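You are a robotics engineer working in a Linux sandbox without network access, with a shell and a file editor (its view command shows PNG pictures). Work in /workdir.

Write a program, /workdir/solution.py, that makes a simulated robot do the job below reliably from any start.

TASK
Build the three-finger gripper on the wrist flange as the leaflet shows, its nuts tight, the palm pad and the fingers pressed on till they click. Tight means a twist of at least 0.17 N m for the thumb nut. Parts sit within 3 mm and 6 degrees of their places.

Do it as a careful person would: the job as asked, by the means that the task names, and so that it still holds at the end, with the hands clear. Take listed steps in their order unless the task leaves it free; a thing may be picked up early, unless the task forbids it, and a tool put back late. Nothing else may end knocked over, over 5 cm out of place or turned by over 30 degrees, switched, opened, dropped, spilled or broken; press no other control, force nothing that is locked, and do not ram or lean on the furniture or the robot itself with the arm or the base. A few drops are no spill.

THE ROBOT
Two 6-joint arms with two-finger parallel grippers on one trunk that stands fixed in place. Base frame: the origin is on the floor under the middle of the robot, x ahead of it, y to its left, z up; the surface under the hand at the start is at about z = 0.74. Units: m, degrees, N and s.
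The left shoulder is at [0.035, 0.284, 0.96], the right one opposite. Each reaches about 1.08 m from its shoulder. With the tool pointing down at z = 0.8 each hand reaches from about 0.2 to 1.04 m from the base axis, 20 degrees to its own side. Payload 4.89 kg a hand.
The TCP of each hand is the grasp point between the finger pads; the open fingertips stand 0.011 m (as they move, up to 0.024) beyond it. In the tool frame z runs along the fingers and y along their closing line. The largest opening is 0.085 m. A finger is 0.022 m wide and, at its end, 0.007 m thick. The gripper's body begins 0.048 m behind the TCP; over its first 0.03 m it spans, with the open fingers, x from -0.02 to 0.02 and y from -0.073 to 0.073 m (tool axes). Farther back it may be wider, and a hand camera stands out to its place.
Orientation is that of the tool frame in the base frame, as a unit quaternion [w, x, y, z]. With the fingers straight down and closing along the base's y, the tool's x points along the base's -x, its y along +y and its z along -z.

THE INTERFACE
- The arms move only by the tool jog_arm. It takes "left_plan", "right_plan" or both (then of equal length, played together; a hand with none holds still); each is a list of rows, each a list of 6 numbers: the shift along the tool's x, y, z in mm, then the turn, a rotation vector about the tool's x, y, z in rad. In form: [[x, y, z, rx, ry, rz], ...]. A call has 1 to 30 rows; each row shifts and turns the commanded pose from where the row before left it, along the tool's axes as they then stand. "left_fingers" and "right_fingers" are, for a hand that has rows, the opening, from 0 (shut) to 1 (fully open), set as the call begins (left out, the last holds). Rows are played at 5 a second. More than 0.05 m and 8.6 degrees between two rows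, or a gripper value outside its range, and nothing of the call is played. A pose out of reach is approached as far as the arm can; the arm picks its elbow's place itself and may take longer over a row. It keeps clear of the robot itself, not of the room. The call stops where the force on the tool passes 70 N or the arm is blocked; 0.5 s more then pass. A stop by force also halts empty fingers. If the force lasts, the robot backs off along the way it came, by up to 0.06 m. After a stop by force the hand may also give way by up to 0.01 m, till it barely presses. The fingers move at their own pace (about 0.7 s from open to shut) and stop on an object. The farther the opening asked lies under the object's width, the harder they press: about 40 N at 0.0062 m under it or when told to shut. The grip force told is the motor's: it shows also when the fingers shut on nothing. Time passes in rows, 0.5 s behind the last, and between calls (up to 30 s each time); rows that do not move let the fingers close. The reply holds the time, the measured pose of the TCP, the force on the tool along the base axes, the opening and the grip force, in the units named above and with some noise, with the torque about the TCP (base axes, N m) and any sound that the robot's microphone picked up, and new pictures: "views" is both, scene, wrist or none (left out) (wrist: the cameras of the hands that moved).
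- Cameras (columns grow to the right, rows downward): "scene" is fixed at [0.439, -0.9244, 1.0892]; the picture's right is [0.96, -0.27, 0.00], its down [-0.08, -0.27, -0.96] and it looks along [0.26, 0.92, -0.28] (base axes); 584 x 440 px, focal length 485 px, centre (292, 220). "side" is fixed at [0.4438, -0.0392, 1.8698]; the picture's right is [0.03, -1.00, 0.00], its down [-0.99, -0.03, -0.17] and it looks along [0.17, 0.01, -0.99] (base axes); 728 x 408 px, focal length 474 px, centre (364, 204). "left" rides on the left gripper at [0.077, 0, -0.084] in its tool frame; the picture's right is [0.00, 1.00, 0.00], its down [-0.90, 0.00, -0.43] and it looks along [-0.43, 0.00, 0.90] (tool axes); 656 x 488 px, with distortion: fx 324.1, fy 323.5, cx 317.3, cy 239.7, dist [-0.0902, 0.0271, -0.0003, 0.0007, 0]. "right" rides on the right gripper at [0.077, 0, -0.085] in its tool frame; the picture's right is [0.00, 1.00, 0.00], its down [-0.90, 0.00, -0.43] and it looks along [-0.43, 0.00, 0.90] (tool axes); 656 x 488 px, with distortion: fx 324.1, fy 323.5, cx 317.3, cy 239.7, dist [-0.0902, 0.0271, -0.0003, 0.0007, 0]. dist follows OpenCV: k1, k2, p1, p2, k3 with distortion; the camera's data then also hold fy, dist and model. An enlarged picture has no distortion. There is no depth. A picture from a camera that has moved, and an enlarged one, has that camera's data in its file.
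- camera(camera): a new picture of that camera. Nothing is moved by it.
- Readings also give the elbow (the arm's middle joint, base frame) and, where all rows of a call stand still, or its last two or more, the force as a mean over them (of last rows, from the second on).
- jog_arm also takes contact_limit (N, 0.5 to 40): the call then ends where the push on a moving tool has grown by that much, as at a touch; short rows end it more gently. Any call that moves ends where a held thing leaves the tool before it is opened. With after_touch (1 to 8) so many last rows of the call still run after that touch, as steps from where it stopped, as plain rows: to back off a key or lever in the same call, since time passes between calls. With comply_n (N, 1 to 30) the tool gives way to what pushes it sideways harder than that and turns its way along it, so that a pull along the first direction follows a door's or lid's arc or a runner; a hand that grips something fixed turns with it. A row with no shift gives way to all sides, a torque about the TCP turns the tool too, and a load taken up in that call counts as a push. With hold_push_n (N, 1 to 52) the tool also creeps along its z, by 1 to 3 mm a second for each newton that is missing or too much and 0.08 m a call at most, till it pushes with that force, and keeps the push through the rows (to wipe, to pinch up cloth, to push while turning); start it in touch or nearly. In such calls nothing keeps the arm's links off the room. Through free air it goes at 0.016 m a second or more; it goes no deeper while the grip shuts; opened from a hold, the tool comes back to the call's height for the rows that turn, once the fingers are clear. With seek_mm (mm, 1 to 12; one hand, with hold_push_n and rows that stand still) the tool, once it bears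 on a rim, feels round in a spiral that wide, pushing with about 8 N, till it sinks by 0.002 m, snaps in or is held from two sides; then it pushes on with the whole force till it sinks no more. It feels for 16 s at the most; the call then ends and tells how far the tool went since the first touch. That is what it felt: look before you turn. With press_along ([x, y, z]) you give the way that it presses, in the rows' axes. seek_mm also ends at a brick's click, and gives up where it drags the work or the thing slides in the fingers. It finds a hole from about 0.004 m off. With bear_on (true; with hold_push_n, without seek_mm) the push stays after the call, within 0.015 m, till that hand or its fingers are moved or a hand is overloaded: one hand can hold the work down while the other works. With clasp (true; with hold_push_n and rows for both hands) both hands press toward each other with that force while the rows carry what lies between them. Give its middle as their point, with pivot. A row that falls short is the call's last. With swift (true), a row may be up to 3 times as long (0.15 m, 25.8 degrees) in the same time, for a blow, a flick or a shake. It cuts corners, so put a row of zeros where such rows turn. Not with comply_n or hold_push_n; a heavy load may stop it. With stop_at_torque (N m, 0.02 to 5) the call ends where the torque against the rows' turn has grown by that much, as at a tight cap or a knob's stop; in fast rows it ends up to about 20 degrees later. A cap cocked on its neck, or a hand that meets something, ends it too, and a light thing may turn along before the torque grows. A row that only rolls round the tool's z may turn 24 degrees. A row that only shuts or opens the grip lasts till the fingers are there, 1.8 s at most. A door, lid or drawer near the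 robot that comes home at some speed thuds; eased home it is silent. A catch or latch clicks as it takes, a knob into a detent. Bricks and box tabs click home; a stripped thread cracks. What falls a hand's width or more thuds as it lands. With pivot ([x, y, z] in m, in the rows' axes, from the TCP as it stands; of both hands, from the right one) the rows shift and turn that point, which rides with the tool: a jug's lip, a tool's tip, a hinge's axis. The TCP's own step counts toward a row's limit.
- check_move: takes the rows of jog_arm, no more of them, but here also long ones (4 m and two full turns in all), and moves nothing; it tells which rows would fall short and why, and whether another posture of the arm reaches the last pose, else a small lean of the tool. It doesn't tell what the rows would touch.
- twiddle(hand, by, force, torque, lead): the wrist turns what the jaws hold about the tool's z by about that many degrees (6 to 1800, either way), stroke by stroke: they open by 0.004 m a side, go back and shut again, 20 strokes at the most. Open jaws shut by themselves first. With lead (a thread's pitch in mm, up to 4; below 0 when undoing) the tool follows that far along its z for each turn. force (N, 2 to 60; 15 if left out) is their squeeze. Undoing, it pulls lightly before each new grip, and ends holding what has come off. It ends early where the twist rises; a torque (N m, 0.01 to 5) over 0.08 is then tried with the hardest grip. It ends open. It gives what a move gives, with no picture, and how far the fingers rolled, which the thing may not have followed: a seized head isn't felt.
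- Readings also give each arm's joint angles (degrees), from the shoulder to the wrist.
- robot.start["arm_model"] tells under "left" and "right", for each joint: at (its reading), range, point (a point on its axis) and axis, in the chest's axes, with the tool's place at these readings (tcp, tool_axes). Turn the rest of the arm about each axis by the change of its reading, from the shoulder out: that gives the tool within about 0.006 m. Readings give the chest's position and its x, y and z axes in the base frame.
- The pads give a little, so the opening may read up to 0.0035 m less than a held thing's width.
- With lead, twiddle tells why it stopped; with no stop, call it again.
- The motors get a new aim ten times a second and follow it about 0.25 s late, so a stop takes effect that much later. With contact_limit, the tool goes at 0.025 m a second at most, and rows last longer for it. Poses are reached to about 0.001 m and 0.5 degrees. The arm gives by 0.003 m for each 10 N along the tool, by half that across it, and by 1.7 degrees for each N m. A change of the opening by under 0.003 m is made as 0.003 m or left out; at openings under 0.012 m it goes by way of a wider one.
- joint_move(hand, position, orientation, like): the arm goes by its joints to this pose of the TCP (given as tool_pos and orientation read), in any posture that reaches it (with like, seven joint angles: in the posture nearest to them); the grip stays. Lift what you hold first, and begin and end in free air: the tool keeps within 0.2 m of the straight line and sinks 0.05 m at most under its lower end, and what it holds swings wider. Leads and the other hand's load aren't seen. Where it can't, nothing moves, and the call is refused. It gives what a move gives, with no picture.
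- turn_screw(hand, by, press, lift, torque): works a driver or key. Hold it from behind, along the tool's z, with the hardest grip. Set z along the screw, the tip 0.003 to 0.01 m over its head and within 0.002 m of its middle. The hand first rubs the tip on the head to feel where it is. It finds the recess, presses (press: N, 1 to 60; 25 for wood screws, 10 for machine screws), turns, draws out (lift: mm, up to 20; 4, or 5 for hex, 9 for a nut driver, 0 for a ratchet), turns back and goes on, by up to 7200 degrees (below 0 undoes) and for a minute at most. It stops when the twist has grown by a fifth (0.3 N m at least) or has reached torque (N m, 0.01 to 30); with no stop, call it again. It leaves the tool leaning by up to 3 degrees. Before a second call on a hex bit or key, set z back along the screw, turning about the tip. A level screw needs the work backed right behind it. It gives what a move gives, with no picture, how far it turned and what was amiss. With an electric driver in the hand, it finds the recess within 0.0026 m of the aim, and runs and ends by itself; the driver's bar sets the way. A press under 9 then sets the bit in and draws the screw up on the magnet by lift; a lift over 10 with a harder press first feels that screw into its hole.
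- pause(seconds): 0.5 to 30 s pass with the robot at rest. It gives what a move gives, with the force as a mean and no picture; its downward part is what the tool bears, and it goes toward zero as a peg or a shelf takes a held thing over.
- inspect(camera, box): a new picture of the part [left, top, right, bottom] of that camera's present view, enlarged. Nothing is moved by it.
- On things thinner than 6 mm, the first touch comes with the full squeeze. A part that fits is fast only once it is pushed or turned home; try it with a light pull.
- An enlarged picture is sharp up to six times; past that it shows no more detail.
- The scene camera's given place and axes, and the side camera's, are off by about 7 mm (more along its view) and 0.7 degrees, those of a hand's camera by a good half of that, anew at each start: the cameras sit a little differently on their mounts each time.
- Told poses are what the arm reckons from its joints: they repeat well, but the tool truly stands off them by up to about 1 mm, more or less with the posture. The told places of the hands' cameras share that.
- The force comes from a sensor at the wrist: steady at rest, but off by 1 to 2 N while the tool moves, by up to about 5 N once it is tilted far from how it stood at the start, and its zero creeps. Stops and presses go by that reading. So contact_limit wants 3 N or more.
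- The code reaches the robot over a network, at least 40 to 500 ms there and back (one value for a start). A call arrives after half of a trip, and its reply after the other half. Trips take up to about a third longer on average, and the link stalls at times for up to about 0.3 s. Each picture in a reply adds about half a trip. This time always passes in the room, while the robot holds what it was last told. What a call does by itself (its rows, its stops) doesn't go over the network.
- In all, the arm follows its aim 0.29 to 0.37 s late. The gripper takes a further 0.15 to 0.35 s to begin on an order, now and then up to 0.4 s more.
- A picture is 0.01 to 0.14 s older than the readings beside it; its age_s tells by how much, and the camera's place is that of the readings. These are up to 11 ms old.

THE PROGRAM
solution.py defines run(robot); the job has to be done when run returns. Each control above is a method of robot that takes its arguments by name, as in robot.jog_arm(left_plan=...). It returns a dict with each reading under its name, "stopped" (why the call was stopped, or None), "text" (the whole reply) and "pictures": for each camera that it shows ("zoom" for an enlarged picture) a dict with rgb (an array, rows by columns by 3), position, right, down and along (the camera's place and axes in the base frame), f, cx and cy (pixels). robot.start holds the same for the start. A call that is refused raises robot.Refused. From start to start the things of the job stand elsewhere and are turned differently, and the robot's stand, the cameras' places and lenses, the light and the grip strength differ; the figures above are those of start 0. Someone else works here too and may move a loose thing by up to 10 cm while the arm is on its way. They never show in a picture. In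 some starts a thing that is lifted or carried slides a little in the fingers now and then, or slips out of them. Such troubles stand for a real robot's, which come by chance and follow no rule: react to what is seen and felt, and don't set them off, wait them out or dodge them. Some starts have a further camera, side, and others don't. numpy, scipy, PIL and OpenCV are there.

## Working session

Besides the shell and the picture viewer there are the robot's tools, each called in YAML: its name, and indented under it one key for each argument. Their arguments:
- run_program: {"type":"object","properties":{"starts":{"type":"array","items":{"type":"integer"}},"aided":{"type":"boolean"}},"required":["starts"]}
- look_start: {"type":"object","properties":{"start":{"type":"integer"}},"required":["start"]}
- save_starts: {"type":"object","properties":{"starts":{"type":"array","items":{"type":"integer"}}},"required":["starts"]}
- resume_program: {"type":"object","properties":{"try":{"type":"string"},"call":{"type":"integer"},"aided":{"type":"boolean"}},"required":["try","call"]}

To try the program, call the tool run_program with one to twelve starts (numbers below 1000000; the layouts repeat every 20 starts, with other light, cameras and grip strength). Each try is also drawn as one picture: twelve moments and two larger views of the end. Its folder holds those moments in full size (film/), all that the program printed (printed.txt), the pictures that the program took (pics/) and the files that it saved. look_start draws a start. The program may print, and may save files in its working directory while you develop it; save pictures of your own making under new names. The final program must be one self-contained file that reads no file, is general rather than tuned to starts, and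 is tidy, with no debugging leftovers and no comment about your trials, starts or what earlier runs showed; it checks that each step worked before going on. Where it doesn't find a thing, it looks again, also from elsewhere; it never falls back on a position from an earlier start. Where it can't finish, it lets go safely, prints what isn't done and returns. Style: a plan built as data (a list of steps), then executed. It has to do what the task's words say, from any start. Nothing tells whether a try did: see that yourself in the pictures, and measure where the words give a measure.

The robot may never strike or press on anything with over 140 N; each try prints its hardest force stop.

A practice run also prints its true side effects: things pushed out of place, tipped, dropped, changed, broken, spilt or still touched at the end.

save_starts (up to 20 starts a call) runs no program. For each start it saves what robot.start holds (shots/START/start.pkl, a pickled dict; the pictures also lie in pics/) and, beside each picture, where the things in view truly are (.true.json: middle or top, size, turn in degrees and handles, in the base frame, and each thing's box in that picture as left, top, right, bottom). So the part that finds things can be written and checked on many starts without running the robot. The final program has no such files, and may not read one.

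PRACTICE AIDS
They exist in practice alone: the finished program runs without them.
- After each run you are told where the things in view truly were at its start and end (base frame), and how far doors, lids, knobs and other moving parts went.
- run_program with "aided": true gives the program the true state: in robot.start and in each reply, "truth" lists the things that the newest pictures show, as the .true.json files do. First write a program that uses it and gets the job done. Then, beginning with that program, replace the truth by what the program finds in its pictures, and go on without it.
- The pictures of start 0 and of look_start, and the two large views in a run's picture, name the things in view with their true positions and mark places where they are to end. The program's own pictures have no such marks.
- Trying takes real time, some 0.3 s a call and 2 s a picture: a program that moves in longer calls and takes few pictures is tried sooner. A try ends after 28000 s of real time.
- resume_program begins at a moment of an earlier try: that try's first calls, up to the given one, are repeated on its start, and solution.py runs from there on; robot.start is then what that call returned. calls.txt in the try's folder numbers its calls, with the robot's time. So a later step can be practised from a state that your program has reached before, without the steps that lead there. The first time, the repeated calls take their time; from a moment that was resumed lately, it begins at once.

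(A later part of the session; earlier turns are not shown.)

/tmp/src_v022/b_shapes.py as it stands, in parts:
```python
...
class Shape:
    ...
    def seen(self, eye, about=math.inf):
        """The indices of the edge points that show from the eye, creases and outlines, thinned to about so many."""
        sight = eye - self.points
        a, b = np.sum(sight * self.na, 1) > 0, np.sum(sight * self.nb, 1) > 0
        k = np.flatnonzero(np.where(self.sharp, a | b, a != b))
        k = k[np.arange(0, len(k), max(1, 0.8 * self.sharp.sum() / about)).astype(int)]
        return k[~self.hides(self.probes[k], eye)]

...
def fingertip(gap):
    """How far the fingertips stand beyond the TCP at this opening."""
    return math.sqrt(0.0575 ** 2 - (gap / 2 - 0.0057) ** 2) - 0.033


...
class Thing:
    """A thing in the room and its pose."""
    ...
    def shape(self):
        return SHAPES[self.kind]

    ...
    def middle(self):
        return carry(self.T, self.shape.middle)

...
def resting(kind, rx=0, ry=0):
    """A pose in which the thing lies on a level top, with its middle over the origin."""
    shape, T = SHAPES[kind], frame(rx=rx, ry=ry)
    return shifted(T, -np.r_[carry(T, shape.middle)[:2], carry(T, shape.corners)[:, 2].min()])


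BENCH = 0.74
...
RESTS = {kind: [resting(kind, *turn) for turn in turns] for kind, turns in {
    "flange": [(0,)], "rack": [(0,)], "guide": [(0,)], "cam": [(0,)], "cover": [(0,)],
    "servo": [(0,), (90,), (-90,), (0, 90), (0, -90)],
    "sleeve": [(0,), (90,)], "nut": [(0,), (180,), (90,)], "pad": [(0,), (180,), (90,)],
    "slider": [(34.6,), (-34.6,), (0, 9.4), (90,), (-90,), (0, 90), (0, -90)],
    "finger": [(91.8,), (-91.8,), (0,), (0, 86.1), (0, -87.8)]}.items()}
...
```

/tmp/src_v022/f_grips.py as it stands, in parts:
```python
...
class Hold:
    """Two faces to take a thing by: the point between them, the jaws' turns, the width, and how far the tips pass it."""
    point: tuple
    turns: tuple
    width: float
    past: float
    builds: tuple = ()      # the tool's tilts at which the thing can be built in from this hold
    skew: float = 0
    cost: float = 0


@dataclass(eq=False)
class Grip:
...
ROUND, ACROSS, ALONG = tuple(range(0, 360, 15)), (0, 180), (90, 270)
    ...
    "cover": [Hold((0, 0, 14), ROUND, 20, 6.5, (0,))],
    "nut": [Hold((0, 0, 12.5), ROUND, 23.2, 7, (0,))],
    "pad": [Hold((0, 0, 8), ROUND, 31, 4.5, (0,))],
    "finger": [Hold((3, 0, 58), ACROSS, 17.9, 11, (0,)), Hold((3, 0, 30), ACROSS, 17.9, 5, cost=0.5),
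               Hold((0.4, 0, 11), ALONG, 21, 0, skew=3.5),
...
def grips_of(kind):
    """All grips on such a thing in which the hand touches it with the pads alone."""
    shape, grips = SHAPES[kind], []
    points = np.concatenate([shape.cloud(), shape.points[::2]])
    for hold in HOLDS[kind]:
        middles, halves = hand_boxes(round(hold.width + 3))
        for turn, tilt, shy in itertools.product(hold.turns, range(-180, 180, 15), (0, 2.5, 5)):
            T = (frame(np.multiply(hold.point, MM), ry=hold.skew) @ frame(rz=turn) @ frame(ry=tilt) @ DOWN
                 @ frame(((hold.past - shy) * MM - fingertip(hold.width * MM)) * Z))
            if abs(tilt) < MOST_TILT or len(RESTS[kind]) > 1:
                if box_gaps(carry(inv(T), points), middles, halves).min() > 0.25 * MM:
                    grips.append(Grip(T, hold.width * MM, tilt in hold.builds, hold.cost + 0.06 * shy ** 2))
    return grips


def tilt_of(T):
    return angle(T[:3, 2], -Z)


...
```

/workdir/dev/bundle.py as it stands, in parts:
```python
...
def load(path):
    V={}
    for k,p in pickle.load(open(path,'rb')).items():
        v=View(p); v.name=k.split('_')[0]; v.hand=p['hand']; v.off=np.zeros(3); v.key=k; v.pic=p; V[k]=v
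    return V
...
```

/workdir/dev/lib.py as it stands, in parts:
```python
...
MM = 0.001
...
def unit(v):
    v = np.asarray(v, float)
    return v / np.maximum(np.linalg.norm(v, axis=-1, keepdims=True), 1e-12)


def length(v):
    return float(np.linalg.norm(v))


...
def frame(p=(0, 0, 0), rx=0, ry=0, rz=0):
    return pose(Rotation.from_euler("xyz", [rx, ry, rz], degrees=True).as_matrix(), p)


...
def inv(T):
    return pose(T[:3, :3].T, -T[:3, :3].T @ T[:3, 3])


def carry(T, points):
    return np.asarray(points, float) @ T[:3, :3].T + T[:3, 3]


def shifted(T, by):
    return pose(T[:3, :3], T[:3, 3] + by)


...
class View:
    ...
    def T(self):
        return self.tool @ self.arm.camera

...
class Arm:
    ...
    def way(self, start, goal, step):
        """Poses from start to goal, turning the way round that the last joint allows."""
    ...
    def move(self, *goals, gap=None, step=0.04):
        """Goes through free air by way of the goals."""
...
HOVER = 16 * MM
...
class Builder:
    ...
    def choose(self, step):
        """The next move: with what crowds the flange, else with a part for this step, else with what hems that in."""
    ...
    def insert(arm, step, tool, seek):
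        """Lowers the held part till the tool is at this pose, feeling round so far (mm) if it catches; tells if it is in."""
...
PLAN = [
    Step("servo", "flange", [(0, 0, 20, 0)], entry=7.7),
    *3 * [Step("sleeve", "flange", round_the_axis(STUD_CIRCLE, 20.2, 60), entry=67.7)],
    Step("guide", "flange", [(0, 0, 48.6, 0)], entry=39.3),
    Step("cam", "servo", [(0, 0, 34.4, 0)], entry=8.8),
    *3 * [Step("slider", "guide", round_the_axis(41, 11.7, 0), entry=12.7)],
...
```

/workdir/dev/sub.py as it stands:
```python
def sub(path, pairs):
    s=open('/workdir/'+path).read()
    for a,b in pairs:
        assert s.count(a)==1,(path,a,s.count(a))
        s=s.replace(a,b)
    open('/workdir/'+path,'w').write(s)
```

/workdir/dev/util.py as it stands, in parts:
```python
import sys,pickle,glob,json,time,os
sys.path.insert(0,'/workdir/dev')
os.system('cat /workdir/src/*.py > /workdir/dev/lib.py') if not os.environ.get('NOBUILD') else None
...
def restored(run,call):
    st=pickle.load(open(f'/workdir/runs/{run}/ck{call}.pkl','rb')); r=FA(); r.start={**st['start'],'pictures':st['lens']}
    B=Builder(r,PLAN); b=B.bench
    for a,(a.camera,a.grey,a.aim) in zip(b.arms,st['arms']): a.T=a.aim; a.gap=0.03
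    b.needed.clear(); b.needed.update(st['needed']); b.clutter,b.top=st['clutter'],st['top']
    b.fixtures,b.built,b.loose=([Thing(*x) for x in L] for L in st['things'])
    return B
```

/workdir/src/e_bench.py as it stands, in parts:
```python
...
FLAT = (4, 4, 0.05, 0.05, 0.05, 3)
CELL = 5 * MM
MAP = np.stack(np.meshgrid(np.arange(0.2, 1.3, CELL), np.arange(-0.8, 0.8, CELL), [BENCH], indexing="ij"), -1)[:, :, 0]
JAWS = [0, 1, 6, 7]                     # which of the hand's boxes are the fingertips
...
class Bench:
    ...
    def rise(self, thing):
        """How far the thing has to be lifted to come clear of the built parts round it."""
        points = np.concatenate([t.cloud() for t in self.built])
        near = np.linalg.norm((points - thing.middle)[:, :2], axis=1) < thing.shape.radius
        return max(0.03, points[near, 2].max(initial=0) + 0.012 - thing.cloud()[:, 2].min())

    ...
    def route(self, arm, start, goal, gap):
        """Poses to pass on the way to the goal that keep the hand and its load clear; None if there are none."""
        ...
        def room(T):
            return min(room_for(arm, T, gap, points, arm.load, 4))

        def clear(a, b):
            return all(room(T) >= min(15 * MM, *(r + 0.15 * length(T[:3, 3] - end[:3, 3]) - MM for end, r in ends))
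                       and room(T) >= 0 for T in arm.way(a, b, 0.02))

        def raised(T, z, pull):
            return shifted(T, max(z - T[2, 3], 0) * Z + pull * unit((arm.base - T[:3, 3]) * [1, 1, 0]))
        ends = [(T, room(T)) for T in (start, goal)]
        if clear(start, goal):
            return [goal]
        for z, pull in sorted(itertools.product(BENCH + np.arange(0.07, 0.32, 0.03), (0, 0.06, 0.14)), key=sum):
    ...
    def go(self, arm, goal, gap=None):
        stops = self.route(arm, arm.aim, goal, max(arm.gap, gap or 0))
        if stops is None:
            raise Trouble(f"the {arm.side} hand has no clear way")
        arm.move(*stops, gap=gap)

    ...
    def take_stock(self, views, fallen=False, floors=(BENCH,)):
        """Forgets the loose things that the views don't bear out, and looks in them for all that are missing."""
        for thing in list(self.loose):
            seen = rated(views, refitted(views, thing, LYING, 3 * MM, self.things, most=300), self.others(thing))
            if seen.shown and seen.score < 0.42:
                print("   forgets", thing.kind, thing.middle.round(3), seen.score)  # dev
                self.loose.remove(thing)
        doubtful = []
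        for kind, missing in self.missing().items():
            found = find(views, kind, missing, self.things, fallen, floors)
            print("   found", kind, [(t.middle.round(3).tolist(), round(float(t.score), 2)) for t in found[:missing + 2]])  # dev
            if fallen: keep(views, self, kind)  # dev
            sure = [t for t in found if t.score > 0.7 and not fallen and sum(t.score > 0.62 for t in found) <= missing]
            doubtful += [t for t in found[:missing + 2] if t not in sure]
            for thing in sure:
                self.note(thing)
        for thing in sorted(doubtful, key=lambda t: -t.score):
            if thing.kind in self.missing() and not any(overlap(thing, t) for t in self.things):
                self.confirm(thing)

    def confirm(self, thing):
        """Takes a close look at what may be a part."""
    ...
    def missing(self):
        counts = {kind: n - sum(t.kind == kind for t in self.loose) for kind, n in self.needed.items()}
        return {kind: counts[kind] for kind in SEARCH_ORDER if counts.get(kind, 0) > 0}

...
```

run_program:
  starts: [40,41,43]

```text
start 40: the program ran to its end; ended at 936 s after 407 calls; force stops 0; side effects: gr slider2 on the floor; picture: runs/023_start40/film.png
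truly, at the start (base frame, m): servo motor middle [0.76, 0.278, 0.761], turned -52.0 degrees; spacer sleeve middle [0.648, 0.219, 0.754], turned 179.0 degrees; spacer sleeve middle [0.572, 0.144, 0.754], turned -96.0 degrees; spacer sleeve middle [0.666, 0.262, 0.754], turned 46.0 degrees; guide plate middle [0.773, 0.147, 0.752], turned -172.0 degrees; cam disc middle [0.717, 0.365, 0.749], turned 161.0 degrees; finger slider middle [0.565, -0.4, 0.756], turned 123.0 degrees; finger slider middle [0.964, -0.329, 0.756], turned 94.0 degrees; finger slider middle [0.955, -0.219, 0.756], turned -96.0 degrees; cover plate middle [0.819, -0.183, 0.751], turned -13.0 degrees; thumb nut middle [0.846, -0.045, 0.749], turned -114.0 degrees; thumb nut middle [0.75, -0.381, 0.749], turned 15.0 degrees; thumb nut middle [0.553, -0.161, 0.749], turned -168.0 degrees; palm pad middle [0.84, -0.314, 0.748], turned -80.0 degrees; gripper finger middle [0.6, -0.011, 0.75], turned 98.0 degrees; gripper finger middle [0.619, -0.104, 0.753], turned -82.0 degrees
truly, at the end (base frame, m): servo motor middle [0.737, -0.01, 0.781], turned -90.0 degrees; spacer sleeve middle [0.749, 0.031, 0.774], turned -148.0 degrees; spacer sleeve middle [0.677, -0.011, 0.774], turned -97.0 degrees; spacer sleeve middle [0.749, -0.051, 0.774], turned -10.0 degrees; guide plate middle [0.725, -0.01, 0.801], turned 150.0 degrees; cam disc middle [0.725, -0.01, 0.803], turned 150.0 degrees; finger slider middle [0.707, -0.043, 0.814], turned 150.0 degrees; finger slider middle [0.763, -0.011, 0.814], turned -90.0 degrees; finger slider middle [0.438, 0.321, 0.01], turned -36.0 degrees; cover plate middle [0.819, -0.183, 0.751], turned -13.0 degrees; thumb nut middle [0.846, -0.045, 0.749], turned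 -114.0 degrees; thumb nut middle [0.75, -0.381, 0.749], turned 15.0 degrees; thumb nut middle [0.553, -0.161, 0.749], turned -168.0 degrees; palm pad middle [0.844, -0.324, 0.748], turned -64.0 degrees; gripper finger middle [0.6, -0.011, 0.75], turned 98.0 degrees; gripper finger middle [0.619, -0.104, 0.753], turned -82.0 degrees
guide: it slipped out of the jaws
guide: it slipped out of the jaws
slider: it slipped out of the jaws
slider: it slipped out of the jaws
Stopped: a slider is nowhere to be seen. Not built in: slider, cover, nut, nut, nut, pad, finger, finger, finger.
real 1223 s cpu 531 rss 381

start 41: the program ran to its end; ended at 1344 s after 494 calls; force stops 0; side effects: none; picture: runs/023_start41/film.png
truly, at the start (base frame, m): servo motor middle [0.574, 0.161, 0.761], turned -123.0 degrees; spacer sleeve middle [0.507, 0.191, 0.754], turned -107.0 degrees; spacer sleeve middle [0.795, 0.201, 0.754], turned -72.0 degrees; spacer sleeve middle [0.514, -0.038, 0.754], turned -59.0 degrees; guide plate middle [0.687, 0.136, 0.752], turned 171.0 degrees; cam disc middle [0.709, 0.32, 0.749], turned 2.0 degrees; finger slider middle [0.77, 0.019, 0.757], turned -159.0 degrees; finger slider middle [0.693, -0.341, 0.756], turned 18.0 degrees; finger slider middle [0.744, -0.078, 0.761], turned 65.0 degrees; cover plate middle [0.746, -0.209, 0.751], turned -98.0 degrees; thumb nut middle [0.562, -0.413, 0.749], turned -21.0 degrees; thumb nut middle [0.758, -0.372, 0.749], turned 131.0 degrees; thumb nut middle [0.59, -0.088, 0.749], turned -134.0 degrees; palm pad middle [0.952, -0.3, 0.748], turned -41.0 degrees; gripper finger middle [0.527, -0.175, 0.75], turned 57.0 degrees; gripper finger middle [0.513, -0.309, 0.755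], turned 180.0 degrees
truly, at the end (base frame, m): servo motor middle [0.687, -0.01, 0.781], turned -89.0 degrees; spacer sleeve middle [0.699, 0.032, 0.774], turned -167.0 degrees; spacer sleeve middle [0.699, -0.051, 0.774], turned -147.0 degrees; spacer sleeve middle [0.627, -0.01, 0.774], turned -92.0 degrees; guide plate middle [0.675, -0.01, 0.801], turned 150.0 degrees; cam disc middle [0.675, -0.01, 0.803], turned 31.0 degrees; finger slider middle [0.657, 0.022, 0.814], turned 30.0 degrees; finger slider middle [0.713, -0.01, 0.814], turned -90.0 degrees; finger slider middle [0.656, -0.043, 0.814], turned 149.0 degrees; cover plate middle [0.675, -0.01, 0.824], turned -90.0 degrees; thumb nut middle [0.699, -0.052, 0.828], turned -43.0 degrees; thumb nut middle [0.742, -0.29, 0.749], turned -109.0 degrees; thumb nut middle [0.518, -0.086, 0.749], turned -164.0 degrees; palm pad middle [0.952, -0.3, 0.748], turned -41.0 degrees; gripper finger middle [0.514, 0.139, 0.78], turned -150.0 degrees; gripper finger middle [0.513, -0.309, 0.755], turned 180.0 degrees
servo: it slipped out of the jaws
sleeve: the jaws did not close on it
sleeve: it is no longer where it was
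slider: it slipped out of the jaws
nut: it slipped out of the jaws
nut: it slipped out of the jaws
nut: it slipped out of the jaws
nut: there is no way to take it
nut: there is no way to take it
nut: there is no way to take it
nut: there is no way to take it
nut: there is no way to take it
nut: there is no way to take it
nut: there is no way to take it
nut: there is no way to take it
nut: there is no way to take it
Stopped: the nut could not be built in. Not built in: nut, nut, pad, finger, finger, finger.
real 1491 s cpu 519 rss 334

start 43: the program ran to its end; ended at 1290 s after 534 calls; force stops 0; side effects: none; picture: runs/023_start43/film.png
truly, at the start (base frame, m): servo motor middle [0.518, 0.225, 0.761], turned 135.0 degrees; spacer sleeve middle [0.417, 0.085, 0.754], turned 48.0 degrees; spacer sleeve middle [0.736, 0.183, 0.754], turned 178.0 degrees; spacer sleeve middle [0.453, 0.125, 0.754], turned 9.0 degrees; guide plate middle [0.657, 0.325, 0.752], turned 42.0 degrees; cam disc middle [0.45, 0.329, 0.749], turned 128.0 degrees; finger slider middle [0.682, -0.237, 0.756], turned -28.0 degrees; finger slider middle [0.428, 0.014, 0.756], turned 45.0 degrees; finger slider middle [0.5, 0.043, 0.756], turned -108.0 degrees; cover plate middle [0.711, -0.046, 0.751], turned -91.0 degrees; thumb nut middle [0.785, -0.17, 0.749], turned -147.0 degrees; thumb nut middle [0.436, -0.065, 0.749], turned -179.0 degrees; thumb nut middle [0.447, -0.178, 0.749], turned 29.0 degrees; palm pad middle [0.723, -0.166, 0.748], turned -35.0 degrees; gripper finger middle [0.558, -0.315, 0.75], turned -105.0 degrees; gripper finger middle [0.577, -0.005, 0.75], turned 149.0 degrees
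truly, at the end (base frame, m): servo motor middle [0.637, 0.09, 0.781], turned -90.0 degrees; spacer sleeve middle [0.649, 0.132, 0.774], turned 2.0 degrees; spacer sleeve middle [0.577, 0.09, 0.774], turned -180.0 degrees; spacer sleeve middle [0.649, 0.049, 0.774], turned -52.0 degrees; guide plate middle [0.625, 0.09, 0.801], turned 30.0 degrees; cam disc middle [0.626, 0.091, 0.803], turned 150.0 degrees; finger slider middle [0.606, 0.124, 0.814], turned 30.0 degrees; finger slider middle [0.141, 0.134, 0.056], turned -106.0 degrees; finger slider middle [0.664, 0.09, 0.814], turned -90.0 degrees; cover plate middle [0.711, -0.046, 0.751], turned -91.0 degrees; thumb nut middle [0.785, -0.17, 0.749], turned -147.0 degrees; thumb nut middle [0.436, -0.065, 0.749], turned -179.0 degrees; thumb nut middle [0.447, -0.178, 0.749], turned 29.0 degrees; palm pad middle [0.723, -0.166, 0.748], turned -35.0 degrees; gripper finger middle [0.558, -0.315, 0.75], turned -105.0 degrees; gripper finger middle [0.577, -0.005, 0.75], turned 149.0 degrees
sleeve: it slipped out of the jaws
sleeve: it slipped out of the jaws
cam: it slipped out of the jaws at its seat
slider: it slipped out of the jaws
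Stopped: a slider is nowhere to be seen. Not built in: slider, cover, nut, nut, nut, pad, finger, finger, finger.
real 1754 s cpu 773 rss 385
```

```bash
cd /workdir; for s in 40 43; do echo == $s; grep -E "INJECT|searching|found|builds=|^\[[0-9]+\] [a-z]+: [a-k]|sight|forgets" runs/023_start$s/log.txt | sed -n '/INJECT/,$p' | cut -c1-170 | sed 's/free-flat.*//' ; done | head -120
```

```text
== 40
[152]    INJECT guide row 9 of 13 [0.705 0.055 0.9  ]
[154] guide: it slipped out of the jaws
[154]    searching {'guide': 1} search_flange [0.6999 0.0332 0.8756] cpu 80
[161]    found guide [([0.675, 0.077, 0.765], 0.67), ([0.678, 0.074, 0.752], 0.51)]
[163]    sight guide 0.76 flat 0.32 moved -0.2 0.2 -0.1 0.0 0.3 -0.1 
[163] guide: left builds=True tilt 12/0 w 32 at [0.675 0.076 0.765] up 0.98 t 346.0
[165]    sight guide 0.83 flat 0.37 moved -0.5 0.5 -0.1 0.0 0.0 0.0 
[172]    INJECT guide row 6 of 11 [0.632 0.083 0.866]
[174] guide: it slipped out of the jaws
[174]    searching {'guide': 1} search_flange [0.6999 0.0331 0.8753] cpu 158
[181]    found guide [([0.649, 0.094, 0.758], 0.59)]
[183]    sight guide 0.76 flat 0.45 moved -0.1 -0.3 0.3 -0.3 -0.2 -0.0 
[183] guide: left builds=True tilt 5/0 w 32 at [0.649 0.094 0.758] up 1.0 t 414.6
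[185]    sight guide 0.85 flat 0.48 moved -0.4 -0.5 -0.3 -0.0 0.1 -0.1 
[202] cam: left builds=True tilt 2/0 w 22 at [0.717 0.365 0.75 ] up 1.0 t 442.8
[204]    sight cam 0.92 flat 0.91 moved 0.1 -0.4 -1.3 0.4 1.7 -0.3 
[222] slider: right builds=True tilt 18/15 w 14 at [ 0.964 -0.328  0.757] up 0.84 t 146.8
[225]    sight slider 0.85 flat 0.85 moved -0.0 0.1 0.1 -1.5 -0.3 0.1 
[232]    INJECT slider row 6 of 18 [ 0.851 -0.29   0.9  ]
[234] slider: it slipped out of the jaws
[234]    searching {'slider': 1} search_changes [ 0.7741 -0.2088  0.8993] cpu 228
[240]    forgets pad [ 0.841 -0.314  0.747] 0.37296295453691153
[240]    found slider [([0.809, -0.291, 0.751], 0.67)]
[240]    found pad [([0.846, -0.325, 0.744], 0.71), ([0.805, -0.285, 0.746], 0.44), ([0.803, -0.275, 0.749], 0.38)]
[242]    sight pad 0.62 flat 0.68 moved 0.8 4.7 -2.4 34.3 -8.5 -5.5 
[244]    sight slider 0.80 flat 0.80 moved -0.0 1.1 0.6 -0.0 0.1 -0.9 
[244] slider: right builds=True tilt 35/0 w 14 at [ 0.565 -0.4    0.756] up 0.82 t 541.4
[246]    sight slider 0.85 flat 0.84 moved -0.2 0.0 0.0 0.0 -0.1 0.1 
[263] slider: right builds=False tilt 30/25 w 38 at [ 0.809 -0.291  0.75 ] up -0.0 t 571.5
[265]    sight slider 0.90 flat 0.88 moved -0.2 0.0 0.3 -0.0 0.2 -0.0 
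[278] slider: left builds=True tilt 35/0 w 14 at [0.695 0.16  0.756] up 0.82 t 479.7
[281]    sight slider 0.91 flat 0.90 moved -0.3 -0.3 -0.2 0.0 0.2 -0.3 
[298] slider: right builds=False tilt 26/25 w 38 at [ 0.955 -0.219  0.756] up 0.83 t 604.6
[302]    sight slider 0.87 flat 0.92 moved -0.1 -0.8 0.1 -0.5 0.1 0.0 
[309]    INJECT slider row 12 of 24 [ 0.675 -0.069  0.9  ]
[311] slider: it slipped out of the jaws
[311]    searching {'slider': 1} search_changes [0.6038 0.0274 0.8989] cpu 294
[320]    found slider []
[320]    searching {'slider': 1} search_flange [0.6038 0.0274 0.8989] cpu 315
[327]    found slider []
[327]    searching {'slider': 1} search_changes [0.6038 0.0274 0.8989] cpu 388
[353]    found slider []
[353]    searching {'slider': 1} search_bench [0.6038 0.0274 0.8989] cpu 432
[379]    found slider []
[379]    searching {'slider': 1} search_bench [0.6038 0.0274 0.8989] cpu 481
[405]    found slider []
== 43
[117]    INJECT sleeve row 4 of 14 [0.452 0.126 0.9  ]
[119] sleeve: it slipped out of the jaws
[119]    searching {'sleeve': 1} search_changes [0.5373 0.0933 0.9004] cpu 74
[126]    found sleeve [([0.473, 0.118, 0.754], 0.78), ([0.37, -0.116, 0.748], 0.36)]
[128]    sight sleeve 0.86 flat 0.83 moved 0.7 1.9 0.3 4.8 -4.0 3.9 
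[128] sleeve: left builds=True tilt 0/0 w 18 at [0.473 0.118 0.754] up 1.0 t 275.4
[131]    sight sleeve 0.89 flat 0.88 moved 0.1 0.3 0.0 0.0 -0.0 -1.4 
[138]    INJECT sleeve row 9 of 14 [0.598 0.069 0.9  ]
[140] sleeve: it slipped out of the jaws
[140]    searching {'sleeve': 1} search_flange [0.6483 0.0489 0.9   ] cpu 82
[147]    forgets finger [ 0.768 -0.282  0.75 ] 0.4151277123258219
[147]    found finger []
[147]    found sleeve [([0.611, 0.021, 0.763], 0.63), ([0.689, -0.006, 0.741], 0.32)]
[149]    sight sleeve 0.79 flat 0.16 moved -0.4 0.4 0.4 -0.3 0.3 -0.7 
[149]    searching {'finger': 1} search_changes [0.6483 0.0489 0.9   ] cpu 194
[158]    found finger []
[158]    searching {'finger': 1} search_changes [0.6483 0.0489 0.9   ] cpu 259
[184]    found finger []
[184]    searching {'finger': 1} search_bench [0.6483 0.0489 0.9   ] cpu 338
[209]    found finger [([0.768, -0.282, 0.75], 0.68)]
[211]    sight finger 0.85 flat 0.83 moved -0.3 0.9 0.2 1.0 0.1 -0.6 
[211] sleeve: right builds=False tilt 9/45 w 18 at [0.612 0.021 0.764] up 0.59 t 549.5
[214]    sight sleeve 0.77 flat 0.36 moved 0.2 0.5 -0.2 0.5 0.1 -0.8 
[227] sleeve: left builds=True tilt 0/0 w 18 at [0.465 0.205 0.754] up 1.0 t 501.0
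[230]    sight sleeve 0.87 flat 0.86 moved 0.3 -0.6 0.0 -0.0 0.0 -2.3 
[247] sleeve: left builds=True tilt 4/0 w 18 at [0.417 0.084 0.751] up 1.0 t 625.6
[249]    sight sleeve 0.88 flat 0.87 moved 0.4 1.3 2.9 3.9 -0.8 2.7 
[266] guide: left builds=True tilt 0/0 w 32 at [0.657 0.325 0.752] up 1.0 t 662.3
[268]    sight guide 0.83 flat 0.76 moved -0.3 -0.2 0.9 -0.0 0.1 0.0 
[285] cam: left builds=True tilt 1/0 w 22 at [0.45 0.33 0.75] up 1.0 t 696.3
[287]    sight cam 0.91 flat 0.88 moved 0.4 -0.0 -1.5 0.5 -0.9 -0.3 
[297]    INJECT cam row 2 of 5 [0.626 0.091 0.846]
[299] cam: it slipped out of the jaws at its seat
[303] slider: left builds=True tilt 34/0 w 16 at [0.501 0.044 0.753] up 0.83 t 728.6
[305]    sight slider 0.86 flat 0.84 moved -0.6 -1.9 2.7 -0.5 0.6 0.3 
[322] slider: left builds=True tilt 35/0 w 14 at [0.428 0.014 0.753] up 0.82 t 764.0
[324]    sight slider 0.88 flat 0.87 moved 0.1 -2.2 2.6 -0.0 0.2 0.3 
[331]    INJECT slider row 13 of 23 [0.52  0.033 0.9  ]
[333] slider: it slipped out of the jaws
[333]    searching {'slider': 1} search_changes [0.5558 0.0427 0.8996] cpu 442
[340]    found slider []
[340]    searching {'slider': 1} search_flange [0.5558 0.0427 0.8996] cpu 443
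[347]    found slider []
[347]    searching {'slider': 1} search_changes [0.5558 0.0427 0.8996] cpu 505
[374]    found slider []
[374]    searching {'slider': 1} search_bench [0.5558 0.0427 0.8996] cpu 511
[399]    found slider []
[399]    searching {'slider': 1} search_bench [0.5558 0.0427 0.8996] cpu 558
[427]    found slider []
[427] slider: right builds=True tilt 35/0 w 14 at [ 0.682 -0.236  0.756] up 0.82 t 987.6
[431]    sight slider 0.90 flat 0.89 moved 0.0 -0.3 -0.2 -0.0 -0.0 0.0 
[449]    searching {'slider': 1} search_flange None cpu 610
[456]    found slider []
[456]    searching {'slider': 1} search_changes None cpu 682
[481]    found slider []
[481]    searching {'slider': 1} search_bench None cpu 688
[506]    found slider []
[506]    searching {'slider': 1} search_bench None cpu 706
[532]    found slider []
```

```bash
cd /workdir; for s in 41; do echo == $s; grep -E "INJECT|searching|found|builds=|^\[[0-9]+\] [a-z]+: [a-k]|sight|forgets|grasp" runs/023_start$s/log.txt | sed -n '/INJECT/,$p' | cut -c1-170 | sed 's/free-flat.*//' > /tmp/l.txt; head -32 /tmp/l.txt; echo ...; sed -n '/INJECT nut/,$p' /tmp/l.txt | head -60; done
```

```text
== 41
[101]    INJECT slider row 7 of 10 [0.688 0.158 0.84 ]
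[103] servo: it slipped out of the jaws
[103]    searching {'slider': 1} search_changes [0.6893 0.1578 0.8061] cpu 81
[110]    found slider [([0.721, 0.122, 0.757], 0.75), ([0.704, 0.125, 0.767], 0.45)]
[112]    sight slider 0.77 flat 0.72 moved 0.6 -0.0 2.4 -0.4 -2.0 -0.4 
[112] servo: left builds=True tilt 0/0 w 28 at [0.575 0.161 0.762] up 1.0 t 258.7
[114]    sight servo 0.94 flat 0.93 moved 0.4 0.3 -0.8 0.2 0.3 -0.2 
[119]    at grasp 0.5 0.5 0.4 -0.3 0.1 0.3 gap 0.0281 [-0.06  0.26  0.33] 23.2
[131] sleeve: left builds=True tilt 0/0 w 18 at [ 0.515 -0.038  0.755] up 1.0 t 288.4
[133]    sight sleeve 0.90 flat 0.89 moved 0.4 -0.0 -0.9 -0.3 0.2 -0.9 
[138]    at grasp 0.3 0.1 -0.2 0.3 0.2 0.2 gap 0.0 [0.17 0.68 0.23] 17.6
[141] sleeve: left builds=True tilt 0/0 w 18 at [ 0.515 -0.038  0.754] up 1.0 t 307.6
[143]    sight sleeve 0.00 flat 0.00 moved -0.9 0.2 -0.0 0.0 0.0 0.0 
[143]    sight sleeve 0.00 flat 0.00 moved 24.3 -32.9 9.0 76.2 -57.2 -57.2 
[143] sleeve: it is no longer where it was
[143]    searching {'sleeve': 1} search_changes [ 0.51493066 -0.03807811  0.75405671] cpu 134
[152]    found sleeve [([0.546, -0.122, 0.756], 0.75), ([0.558, -0.141, 0.755], 0.42)]
[154]    sight sleeve 0.88 flat 0.87 moved -1.0 -3.9 -1.2 -6.8 1.5 7.0 
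[154] sleeve: right builds=True tilt 0/0 w 18 at [ 0.548 -0.122  0.754] up 1.0 t 341.6
[156]    sight sleeve 0.91 flat 0.90 moved 0.5 -0.0 0.0 0.0 0.0 -2.6 
[161]    at grasp -0.2 0.5 0.3 0.1 0.1 -0.1 gap 0.0179 [0.71 0.03 0.1 ] 22.6
[173] sleeve: left builds=True tilt 7/0 w 18 at [0.795 0.203 0.755] up 0.99 t 320.9
[177]    sight sleeve 0.89 flat 0.89 moved 0.2 -3.6 -0.4 -7.4 0.6 2.1 
[177] sleeve: left builds=True tilt 0/0 w 18 at [0.796 0.202 0.754] up 1.0 t 387.1
[179]    sight sleeve 0.90 flat 0.89 moved 0.1 -0.4 0.0 -0.0 0.0 2.7 
[184]    at grasp 0.6 -0.3 0.4 0.1 0.1 -0.1 gap 0.0179 [-0.11  0.34  0.19] 22.5
[196] sleeve: left builds=True tilt 1/0 w 18 at [0.508 0.191 0.755] up 1.0 t 419.6
[198]    sight sleeve 0.90 flat 0.88 moved 0.2 -0.4 -0.7 -0.6 0.2 -2.9 
[203]    at grasp -0.0 0.1 -0.7 0.1 0.1 0.1 gap 0.0179 [-0.08  0.39 -0.09] 22.6
[215] guide: left builds=True tilt 0/0 w 32 at [0.55  0.32  0.752] up 1.0 t 453.9
[217]    sight guide 0.87 flat 0.79 moved -0.5 -0.1 1.0 -0.1 0.0 0.1 
[222]    at grasp -0.0 -0.2 -0.0 0.3 -0.0 -0.2 gap 0.032 [-0.39  0.16  0.35] 23.3
...
[364]    INJECT nut row 2 of 11 [ 0.564 -0.104  0.81 ]
[366] nut: it slipped out of the jaws
[366]    searching {'nut': 1} search_changes [ 0.5926 -0.1004  0.842 ] cpu 216
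[374]    found nut [([0.518, -0.086, 0.75], 0.82)]
[376]    sight nut 0.83 flat 0.81 moved 0.4 0.2 1.0 -0.2 0.6 4.0 
[376] nut: right builds=True tilt 5/0 w 23 at [ 0.757 -0.372  0.75 ] up 1.0 t 751.2
[379]    sight nut 0.83 flat 0.81 moved 1.8 0.0 -0.7 1.7 -5.0 -2.7 
[384]    at grasp 0.0 -0.9 -0.7 0.0 -0.0 -0.1 gap 0.0238 [ 0.18 -0.19  0.32] 22.6
[386]    INJECT nut row 2 of 14 [ 0.758 -0.373  0.84 ]
[388] nut: it slipped out of the jaws
[388]    searching {'nut': 1} search_changes [ 0.7384 -0.2653  0.8518] cpu 220
[394]    found nut [([0.743, -0.29, 0.75], 0.84)]
[396]    sight nut 0.85 flat 0.78 moved 0.3 0.2 4.7 0.5 1.4 1.5 
[396] nut: right builds=True tilt 8/0 w 23 at [ 0.562 -0.414  0.749] up 0.99 t 795.4
[398]    sight nut 0.82 flat 0.80 moved 0.9 2.6 -0.2 7.2 -3.1 3.0 
[398] nut: right builds=True tilt 0/0 w 23 at [ 0.563 -0.413  0.749] up 1.0 t 798.9
[400]    sight nut 0.83 flat 0.80 moved 0.3 -0.4 -0.0 0.0 0.0 -3.4 
[405]    at grasp -0.3 -0.0 0.3 -0.2 0.3 0.1 gap 0.0238 [-0.09 -0.58  0.39] 22.6
[419] finger: right builds=False tilt 2/2 w 21 at [ 0.528 -0.175  0.75 ] up -0.03 t 992.7
[421]    sight finger 0.85 flat 0.83 moved -0.4 0.0 -0.5 0.0 0.1 0.0 
[426]    at grasp 0.6 0.2 -0.3 -0.2 0.1 0.1 gap 0.0203 [ 0.12 -0.42 -0.37] 22.8
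[428]    INJECT finger row 1 of 14 [ 0.512 -0.199  0.81 ]
[430] nut: it slipped out of the jaws
[430]    searching {'finger': 1} search_changes [ 0.5071 -0.1275  0.8103] cpu 259
[437]    found finger [([0.511, -0.178, 0.75], 0.67), ([0.496, -0.201, 0.788], 0.35)]
[439]    sight finger 0.75 flat 0.74 moved 0.0 -0.4 0.1 -0.4 0.1 -0.6 
[439] finger: right builds=False tilt 47/45 w 21 at [ 0.511 -0.178  0.75 ] up -0.03 t 1083.2
[441]    sight finger 0.90 flat 0.89 moved -0.0 0.0 -0.0 0.0 0.0 -0.0 
[446]    at grasp -0.9 0.2 0.2 -0.1 0.2 -0.0 gap 0.0203 [ 0.8  -0.52 -1.2 ] 22.6
[456]    sight nut 0.85 flat 0.77 moved -0.3 -0.1 3.3 -0.2 2.8 -1.8 
[459]    sight nut 0.88 flat 0.79 moved 0.2 0.2 0.9 -0.5 1.5 -1.4 
[461]    sight nut 0.83 flat 0.78 moved 0.2 0.1 -0.2 -0.3 -0.4 0.1 
[463]    sight nut 0.88 flat 0.76 moved -0.0 -0.4 0.5 0.2 -0.1 -0.5 
[465]    sight nut 0.83 flat 0.75 moved 0.0 -0.0 0.4 -0.0 -0.1 -1.0 
[467]    sight nut 0.88 flat 0.79 moved 0.1 -0.0 -0.2 -0.0 -0.1 0.5 
[469]    sight nut 0.85 flat 0.77 moved -0.2 0.1 -0.0 0.1 0.2 -0.1 
[471]    sight nut 0.88 flat 0.79 moved -0.2 -0.0 -0.5 -0.1 0.1 0.7 
[473]    sight nut 0.83 flat 0.76 moved 0.2 -0.2 -0.3 -0.3 -0.0 -1.9 
[475]    sight nut 0.88 flat 0.77 moved 0.1 0.3 0.8 -0.1 -0.1 -0.8 
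[477]    sight nut 0.82 flat 0.75 moved 0.1 0.5 -0.1 0.3 -0.1 1.1 
[480]    sight nut 0.87 flat 0.78 moved -0.0 -0.3 -0.6 0.0 -0.2 -0.0 
[482]    sight nut 0.81 flat 0.76 moved 0.1 -0.3 0.3 0.3 0.3 0.2 
[484]    sight nut 0.86 flat 0.77 moved 0.0 0.2 0.2 0.2 0.1 1.3 
[486]    sight nut 0.85 flat 0.75 moved -0.2 0.2 0.6 0.2 0.6 2.5 
[488]    sight nut 0.85 flat 0.79 moved 0.2 -0.1 -0.3 0.0 -0.0 -0.1 
[490]    sight nut 0.81 flat 0.74 moved 0.1 0.1 -0.1 -0.2 -0.7 -2.2 
[492]    sight nut 0.88 flat 0.77 moved -0.2 -0.1 0.2 0.0 0.4 -1.4 
```

```bash
cd /workdir; cat > /tmp/e4.py <<'E'
import sys; sys.path.insert(0,'/workdir/dev')
from sub import sub
sub('src/f_grips.py',[
('''    skew: float = 0
    cost: float = 0

''','''    skew: float = 0
    aside: float = 0        # how far off the pads' middle the point lies, for a grip with their corners
    cost: float = 0

'''),
('''    "nut": [Hold((0, 0, 12.5), ROUND, 23.2, 7, (0,))],
    "pad": [Hold((0, 0, 8), ROUND, 31, 4.5, (0,))],
''','''    "nut": [Hold((0, 0, 12.5), ROUND, 23.2, 7, (0,)), Hold((0, 0, 10), ROUND, 23.2, 0.9, aside=2.9, cost=2)],
    "pad": [Hold((0, 0, 8), ROUND, 31, 4.5, (0,)), Hold((0, 0, 8), ROUND, 31, 2, aside=6, cost=1.5)],
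'''),
('''        for turn, tilt, shy in itertools.product(hold.turns, range(-180, 180, 15), (0, 2.5, 5)):
''','''        offsets = [(hold.aside, 0), (-hold.aside, 0)] if hold.aside else [(0, 0), (0, 2.5), (0, 5)]
        for turn, tilt, (aside, shy) in itertools.product(hold.turns, range(-180, 180, 15), offsets):
'''),
('''                 @ frame(((hold.past - shy) * MM - fingertip(hold.width * MM)) * Z))''','''                 @ frame((aside * MM, 0, (hold.past - shy) * MM - fingertip(hold.width * MM))))'''),
])
sub('src/b_shapes.py',[('"nut": [(0,), (180,), (90,)]','"nut": [(0,), (180,), (90,), (59.8,)]')])
sub('src/e_bench.py',[
('''        def clear(a, b):
            return all(room(T) >= min(15 * MM, *(r + 0.15 * length(T[:3, 3] - end[:3, 3]) - MM for end, r in ends))
                       and room(T) >= 0 for T in arm.way(a, b, 0.02))

        def raised(T, z, pull):
            return shifted(T, max(z - T[2, 3], 0) * Z + pull * unit((arm.base - T[:3, 3]) * [1, 1, 0]))
        ends = [(T, room(T)) for T in (start, goal)]
        if clear(start, goal):
''','''        def roomy(T):
            return room(T) >= np.clip(min(r + 0.15 * length(T[:3, 3] - end[:3, 3]) - MM for end, r in ends), 0, 15 * MM)

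        def clear(a, b):
            return all(map(roomy, arm.way(a, b, 0.02)))

        def raised(T, z, pull):
            return shifted(T, max(z - T[2, 3], 0) * Z + pull * unit((arm.base - T[:3, 3]) * [1, 1, 0]))

        def lowest(T):
            sink = carry(T @ arm.load.T, arm.load.shape.corners)[:, 2].min() - BENCH - CARRY
            return next((T[2, 3] + z for z in np.arange(0, 0.2, 8 * MM) - sink if roomy(shifted(T, z * Z))), 2.0)
        ends = [(T, room(T)) for T in (start, goal)]
        if arm.load:        # a load stays low, so that it has no long way to fall
            line = [start] + arm.way(start, goal, 0.02)
            least, k = [start[2, 3], *map(lowest, line[1:-1]), goal[2, 3]], np.arange(len(line))
            stops = [shifted(T, (np.max(least - 0.02 * abs(k - i)) - T[2, 3]) * Z) for i, T in enumerate(line)] + [goal]
            if all(map(clear, [start] + stops, stops)):
                return stops
        if clear(start, goal):
'''),
('''        arm.move(*stops, gap=gap)''','''        arm.move(*stops, gap=gap, step=0.03 if arm.load else 0.04)'''),
('''CELL = 5 * MM
''','''CARRY = 35 * MM                         # how high a load is carried over the bare bench
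CELL = 5 * MM
'''),
('''        """Forgets the loose things that the views don't bear out, and looks in them for all that are missing."""''',
 '''        """Looks again at the loose things that the views don't bear out, and looks in them for all that are missing."""'''),
('''                print("   forgets", thing.kind, thing.middle.round(3), seen.score)  # dev
                self.loose.remove(thing)
''','''                print("   doubts", thing.kind, thing.middle.round(3), seen.score)  # dev
                self.loose.remove(thing)
                self.confirm(thing)
'''),
])
E
python /tmp/e4.py; dev/build.sh dev/harness.py; cat > dev/resttest.py <<'E'
import sys; sys.path.insert(0,'/workdir/dev')
from util import *
run=sys.argv[1]; cks=sorted(int(f.split('ck')[1][:-4]) for f in glob.glob(f'/workdir/runs/{run}/ck*.pkl')); rng=np.random.default_rng(1)
for kind in sys.argv[2:]:
    k=[s.kind for s in PLAN].index(kind); step=PLAN[k]
    rests=RESTS[kind]+{'servo':[resting('servo',180,-27)],'slider':[resting('slider',180,50),resting('slider',180,-60)]}.get(kind,[])
    for i,rest in enumerate(rests):
        out=[]
        for trial in range(3):
            B=restored(run,cks[k]); b=B.bench; t=[t for t in b.loose if t.kind==kind][trial%b.needed[kind]]; t0=time.time()
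            b.loose=[u for u in b.loose if u is t or u.kind!=kind]
            t.T=frame(np.r_[t.middle[:2],BENCH],rz=rng.uniform(0,360))@rest; seq=''
            try:
                for n in range(7):
                    m=B.choose(step); arm=m.arm; pick=m.thing.T@m.grip.T
                    seq+=f"{'' if m.thing is t else '*'}{arm.side[0]}{tilt_of(pick):.0f}/{tilt_of(m.target@m.grip.T):.0f}"
                    b.loose.remove(m.thing); arm.load=Thing(m.thing.kind,inv(m.grip.T)); s=shifted(pick,b.rise(m.thing)*Z)
                    g=shifted(m.target@m.grip.T,(step.entry*MM+HOVER if m.builds else 0.025)*Z); r=b.route(arm,s,g,m.grip.width)
                    seq+=('X' if r is None else 'H' if len(r) in (1,5) else 'L')+' '; arm.load=None
                    if m.builds: break
                    m.thing.T=m.target; b.loose.append(m.thing)
            except Exception as e: seq+='FAIL '+type(e).__name__
            out.append(seq+f'({time.time()-t0:.0f}s)')
        print(kind,i,round(rest[2,2],2),' | '.join(out),flush=True)
E
export NOBUILD=1; (python dev/resttest.py 022_start58 nut pad sleeve guide cam cover > /tmp/r1 2>&1 & python dev/resttest.py 022_start58 servo slider finger > /tmp/r2 2>&1; wait); cat /tmp/r1 /tmp/r2
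```

```text
   searching {'nut': 2} search_flange None cpu 1
   searching {'nut': 2} search_flange None cpu 1
   searching {'nut': 2} search_flange None cpu 1
nut 0 1.0 FAIL AttributeError(0s) | FAIL AttributeError(0s) | FAIL AttributeError(0s)
   searching {'nut': 2} search_flange None cpu 1
   searching {'nut': 2} search_flange None cpu 1
   searching {'nut': 2} search_flange None cpu 1
nut 1 -1.0 FAIL AttributeError(0s) | FAIL AttributeError(0s) | FAIL AttributeError(0s)
   searching {'nut': 2} search_flange None cpu 1
   searching {'nut': 2} search_flange None cpu 1
   searching {'nut': 2} search_flange None cpu 1
nut 2 0.0 FAIL AttributeError(0s) | FAIL AttributeError(0s) | FAIL AttributeError(0s)
   searching {'nut': 2} search_flange None cpu 1
   searching {'nut': 2} search_flange None cpu 1
   searching {'nut': 2} search_flange None cpu 1
nut 3 0.5 FAIL AttributeError(0s) | FAIL AttributeError(0s) | FAIL AttributeError(0s)
pad 0 1.0 r0/0L (2s) | r0/0L (1s) | r0/0L (1s)
pad 1 -1.0 r45/45L r45/45L r0/0L (5s) | r45/45L r45/45L r0/0L (5s) | r45/45L r45/45L r0/0L (5s)
pad 2 0.0 r45/45L r0/0L (3s) | r0/0L r45/45L r0/0L (4s) | r45/45L r0/0L (2s)
   searching {'sleeve': 2} search_flange None cpu 30
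   searching {'sleeve': 2} search_flange None cpu 30
   searching {'sleeve': 2} search_flange None cpu 30
sleeve 0 1.0 FAIL AttributeError(0s) | FAIL AttributeError(0s) | FAIL AttributeError(0s)
   searching {'sleeve': 2} search_flange None cpu 30
   searching {'sleeve': 2} search_flange None cpu 30
   searching {'sleeve': 2} search_flange None cpu 30
sleeve 1 0.0 FAIL AttributeError(0s) | FAIL AttributeError(0s) | FAIL AttributeError(0s)
guide 0 1.0 l0/0L (0s) | l0/0H (0s) | l0/0H (0s)
cam 0 1.0 l0/0H (1s) | l0/0H (1s) | l0/0H (1s)
cover 0 1.0 r0/0L (1s) | r0/0L (1s) | r0/0H (1s)
servo 0 1.0 *l0/9L l0/0H (2s) | *l0/9L l0/0H (1s) | *l0/9L l0/0H (1s)
servo 1 0.0 *l0/9L l45/45L l0/0H (2s) | *l0/9L l0/0L l45/45L l0/0H (2s) | *l0/9L l45/45L l0/0H (1s)
servo 2 0.0 *l0/9L l0/0L l45/45L l0/0H (2s) | *l0/9L l0/0L l45/45L l0/0H (2s) | *l0/9L l45/45L l0/0H (2s)
servo 3 0.0 *l0/9L l0/0L l45/45L l0/0H (2s) | *l0/9L l45/45L l0/0H (1s) | *l0/9L l45/45L r0/0H (1s)
servo 4 0.0 *l0/9L l45/45L r0/0L (1s) | *l0/9L l45/45L l0/0H (2s) | *l0/9L l45/45L r0/0L (1s)
servo 5 -0.89 *l0/9L l51/45L l45/45L l0/0H (2s) | *l0/9L l51/45L l45/45L l0/0H (2s) | *l0/9L l33/30L l45/45L l0/0H (2s)
   searching {'slider': 2} search_flange None cpu 30
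   searching {'slider': 2} search_flange None cpu 30
   searching {'slider': 2} search_flange None cpu 30
slider 0 0.82 FAIL AttributeError(0s) | FAIL AttributeError(0s) | FAIL AttributeError(0s)
   searching {'slider': 2} search_flange None cpu 30
   searching {'slider': 2} search_flange None cpu 30
   searching {'slider': 2} search_flange None cpu 30
slider 1 0.82 FAIL AttributeError(0s) | FAIL AttributeError(0s) | FAIL AttributeError(0s)
   searching {'slider': 2} search_flange None cpu 30
   searching {'slider': 2} search_flange None cpu 30
   searching {'slider': 2} search_flange None cpu 30
slider 2 0.99 FAIL AttributeError(0s) | FAIL AttributeError(0s) | FAIL AttributeError(0s)
   searching {'slider': 2} search_flange None cpu 30
   searching {'slider': 2} search_flange None cpu 30
   searching {'slider': 2} search_flange None cpu 30
slider 3 0.0 FAIL AttributeError(0s) | FAIL AttributeError(0s) | FAIL AttributeError(0s)
   searching {'slider': 2} search_flange None cpu 30
   searching {'slider': 2} search_flange None cpu 30
   searching {'slider': 2} search_flange None cpu 30
slider 4 0.0 FAIL AttributeError(0s) | FAIL AttributeError(0s) | FAIL AttributeError(0s)
   searching {'slider': 2} search_flange None cpu 30
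   searching {'slider': 2} search_flange None cpu 30
   searching {'slider': 2} search_flange None cpu 30
slider 5 0.0 FAIL AttributeError(0s) | FAIL AttributeError(0s) | FAIL AttributeError(0s)
   searching {'slider': 2} search_flange None cpu 31
   searching {'slider': 2} search_flange None cpu 31
   searching {'slider': 2} search_flange None cpu 31
slider 6 0.0 FAIL AttributeError(0s) | FAIL AttributeError(0s) | FAIL AttributeError(0s)
   searching {'slider': 2} search_flange None cpu 31
   searching {'slider': 2} search_flange None cpu 31
   searching {'slider': 2} search_flange None cpu 31
slider 7 -0.64 FAIL AttributeError(0s) | FAIL AttributeError(0s) | FAIL AttributeError(0s)
   searching {'slider': 2} search_flange None cpu 31
   searching {'slider': 2} search_flange None cpu 31
   searching {'slider': 2} search_flange None cpu 31
slider 8 -0.5 FAIL AttributeError(0s) | FAIL AttributeError(0s) | FAIL AttributeError(0s)
   searching {'finger': 2} search_flange None cpu 31
   searching {'finger': 2} search_flange None cpu 31
   searching {'finger': 2} search_flange None cpu 31
finger 0 -0.03 FAIL AttributeError(0s) | FAIL AttributeError(0s) | FAIL AttributeError(0s)
   searching {'finger': 2} search_flange None cpu 31
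   searching {'finger': 2} search_flange None cpu 31
   searching {'finger': 2} search_flange None cpu 31
finger 1 -0.03 FAIL AttributeError(0s) | FAIL AttributeError(0s) | FAIL AttributeError(0s)
   searching {'finger': 2} search_flange None cpu 31
   searching {'finger': 2} search_flange None cpu 31
   searching {'finger': 2} search_flange None cpu 31
finger 2 1.0 FAIL AttributeError(0s) | FAIL AttributeError(0s) | FAIL AttributeError(0s)
   searching {'finger': 2} search_flange None cpu 31
   searching {'finger': 2} search_flange None cpu 31
   searching {'finger': 2} search_flange None cpu 31
finger 3 0.07 FAIL AttributeError(0s) | FAIL AttributeError(0s) | FAIL AttributeError(0s)
   searching {'finger': 2} search_flange None cpu 31
   searching {'finger': 2} search_flange None cpu 31
   searching {'finger': 2} search_flange None cpu 31
finger 4 0.04 FAIL AttributeError(0s) | FAIL AttributeError(0s) | FAIL AttributeError(0s)
```

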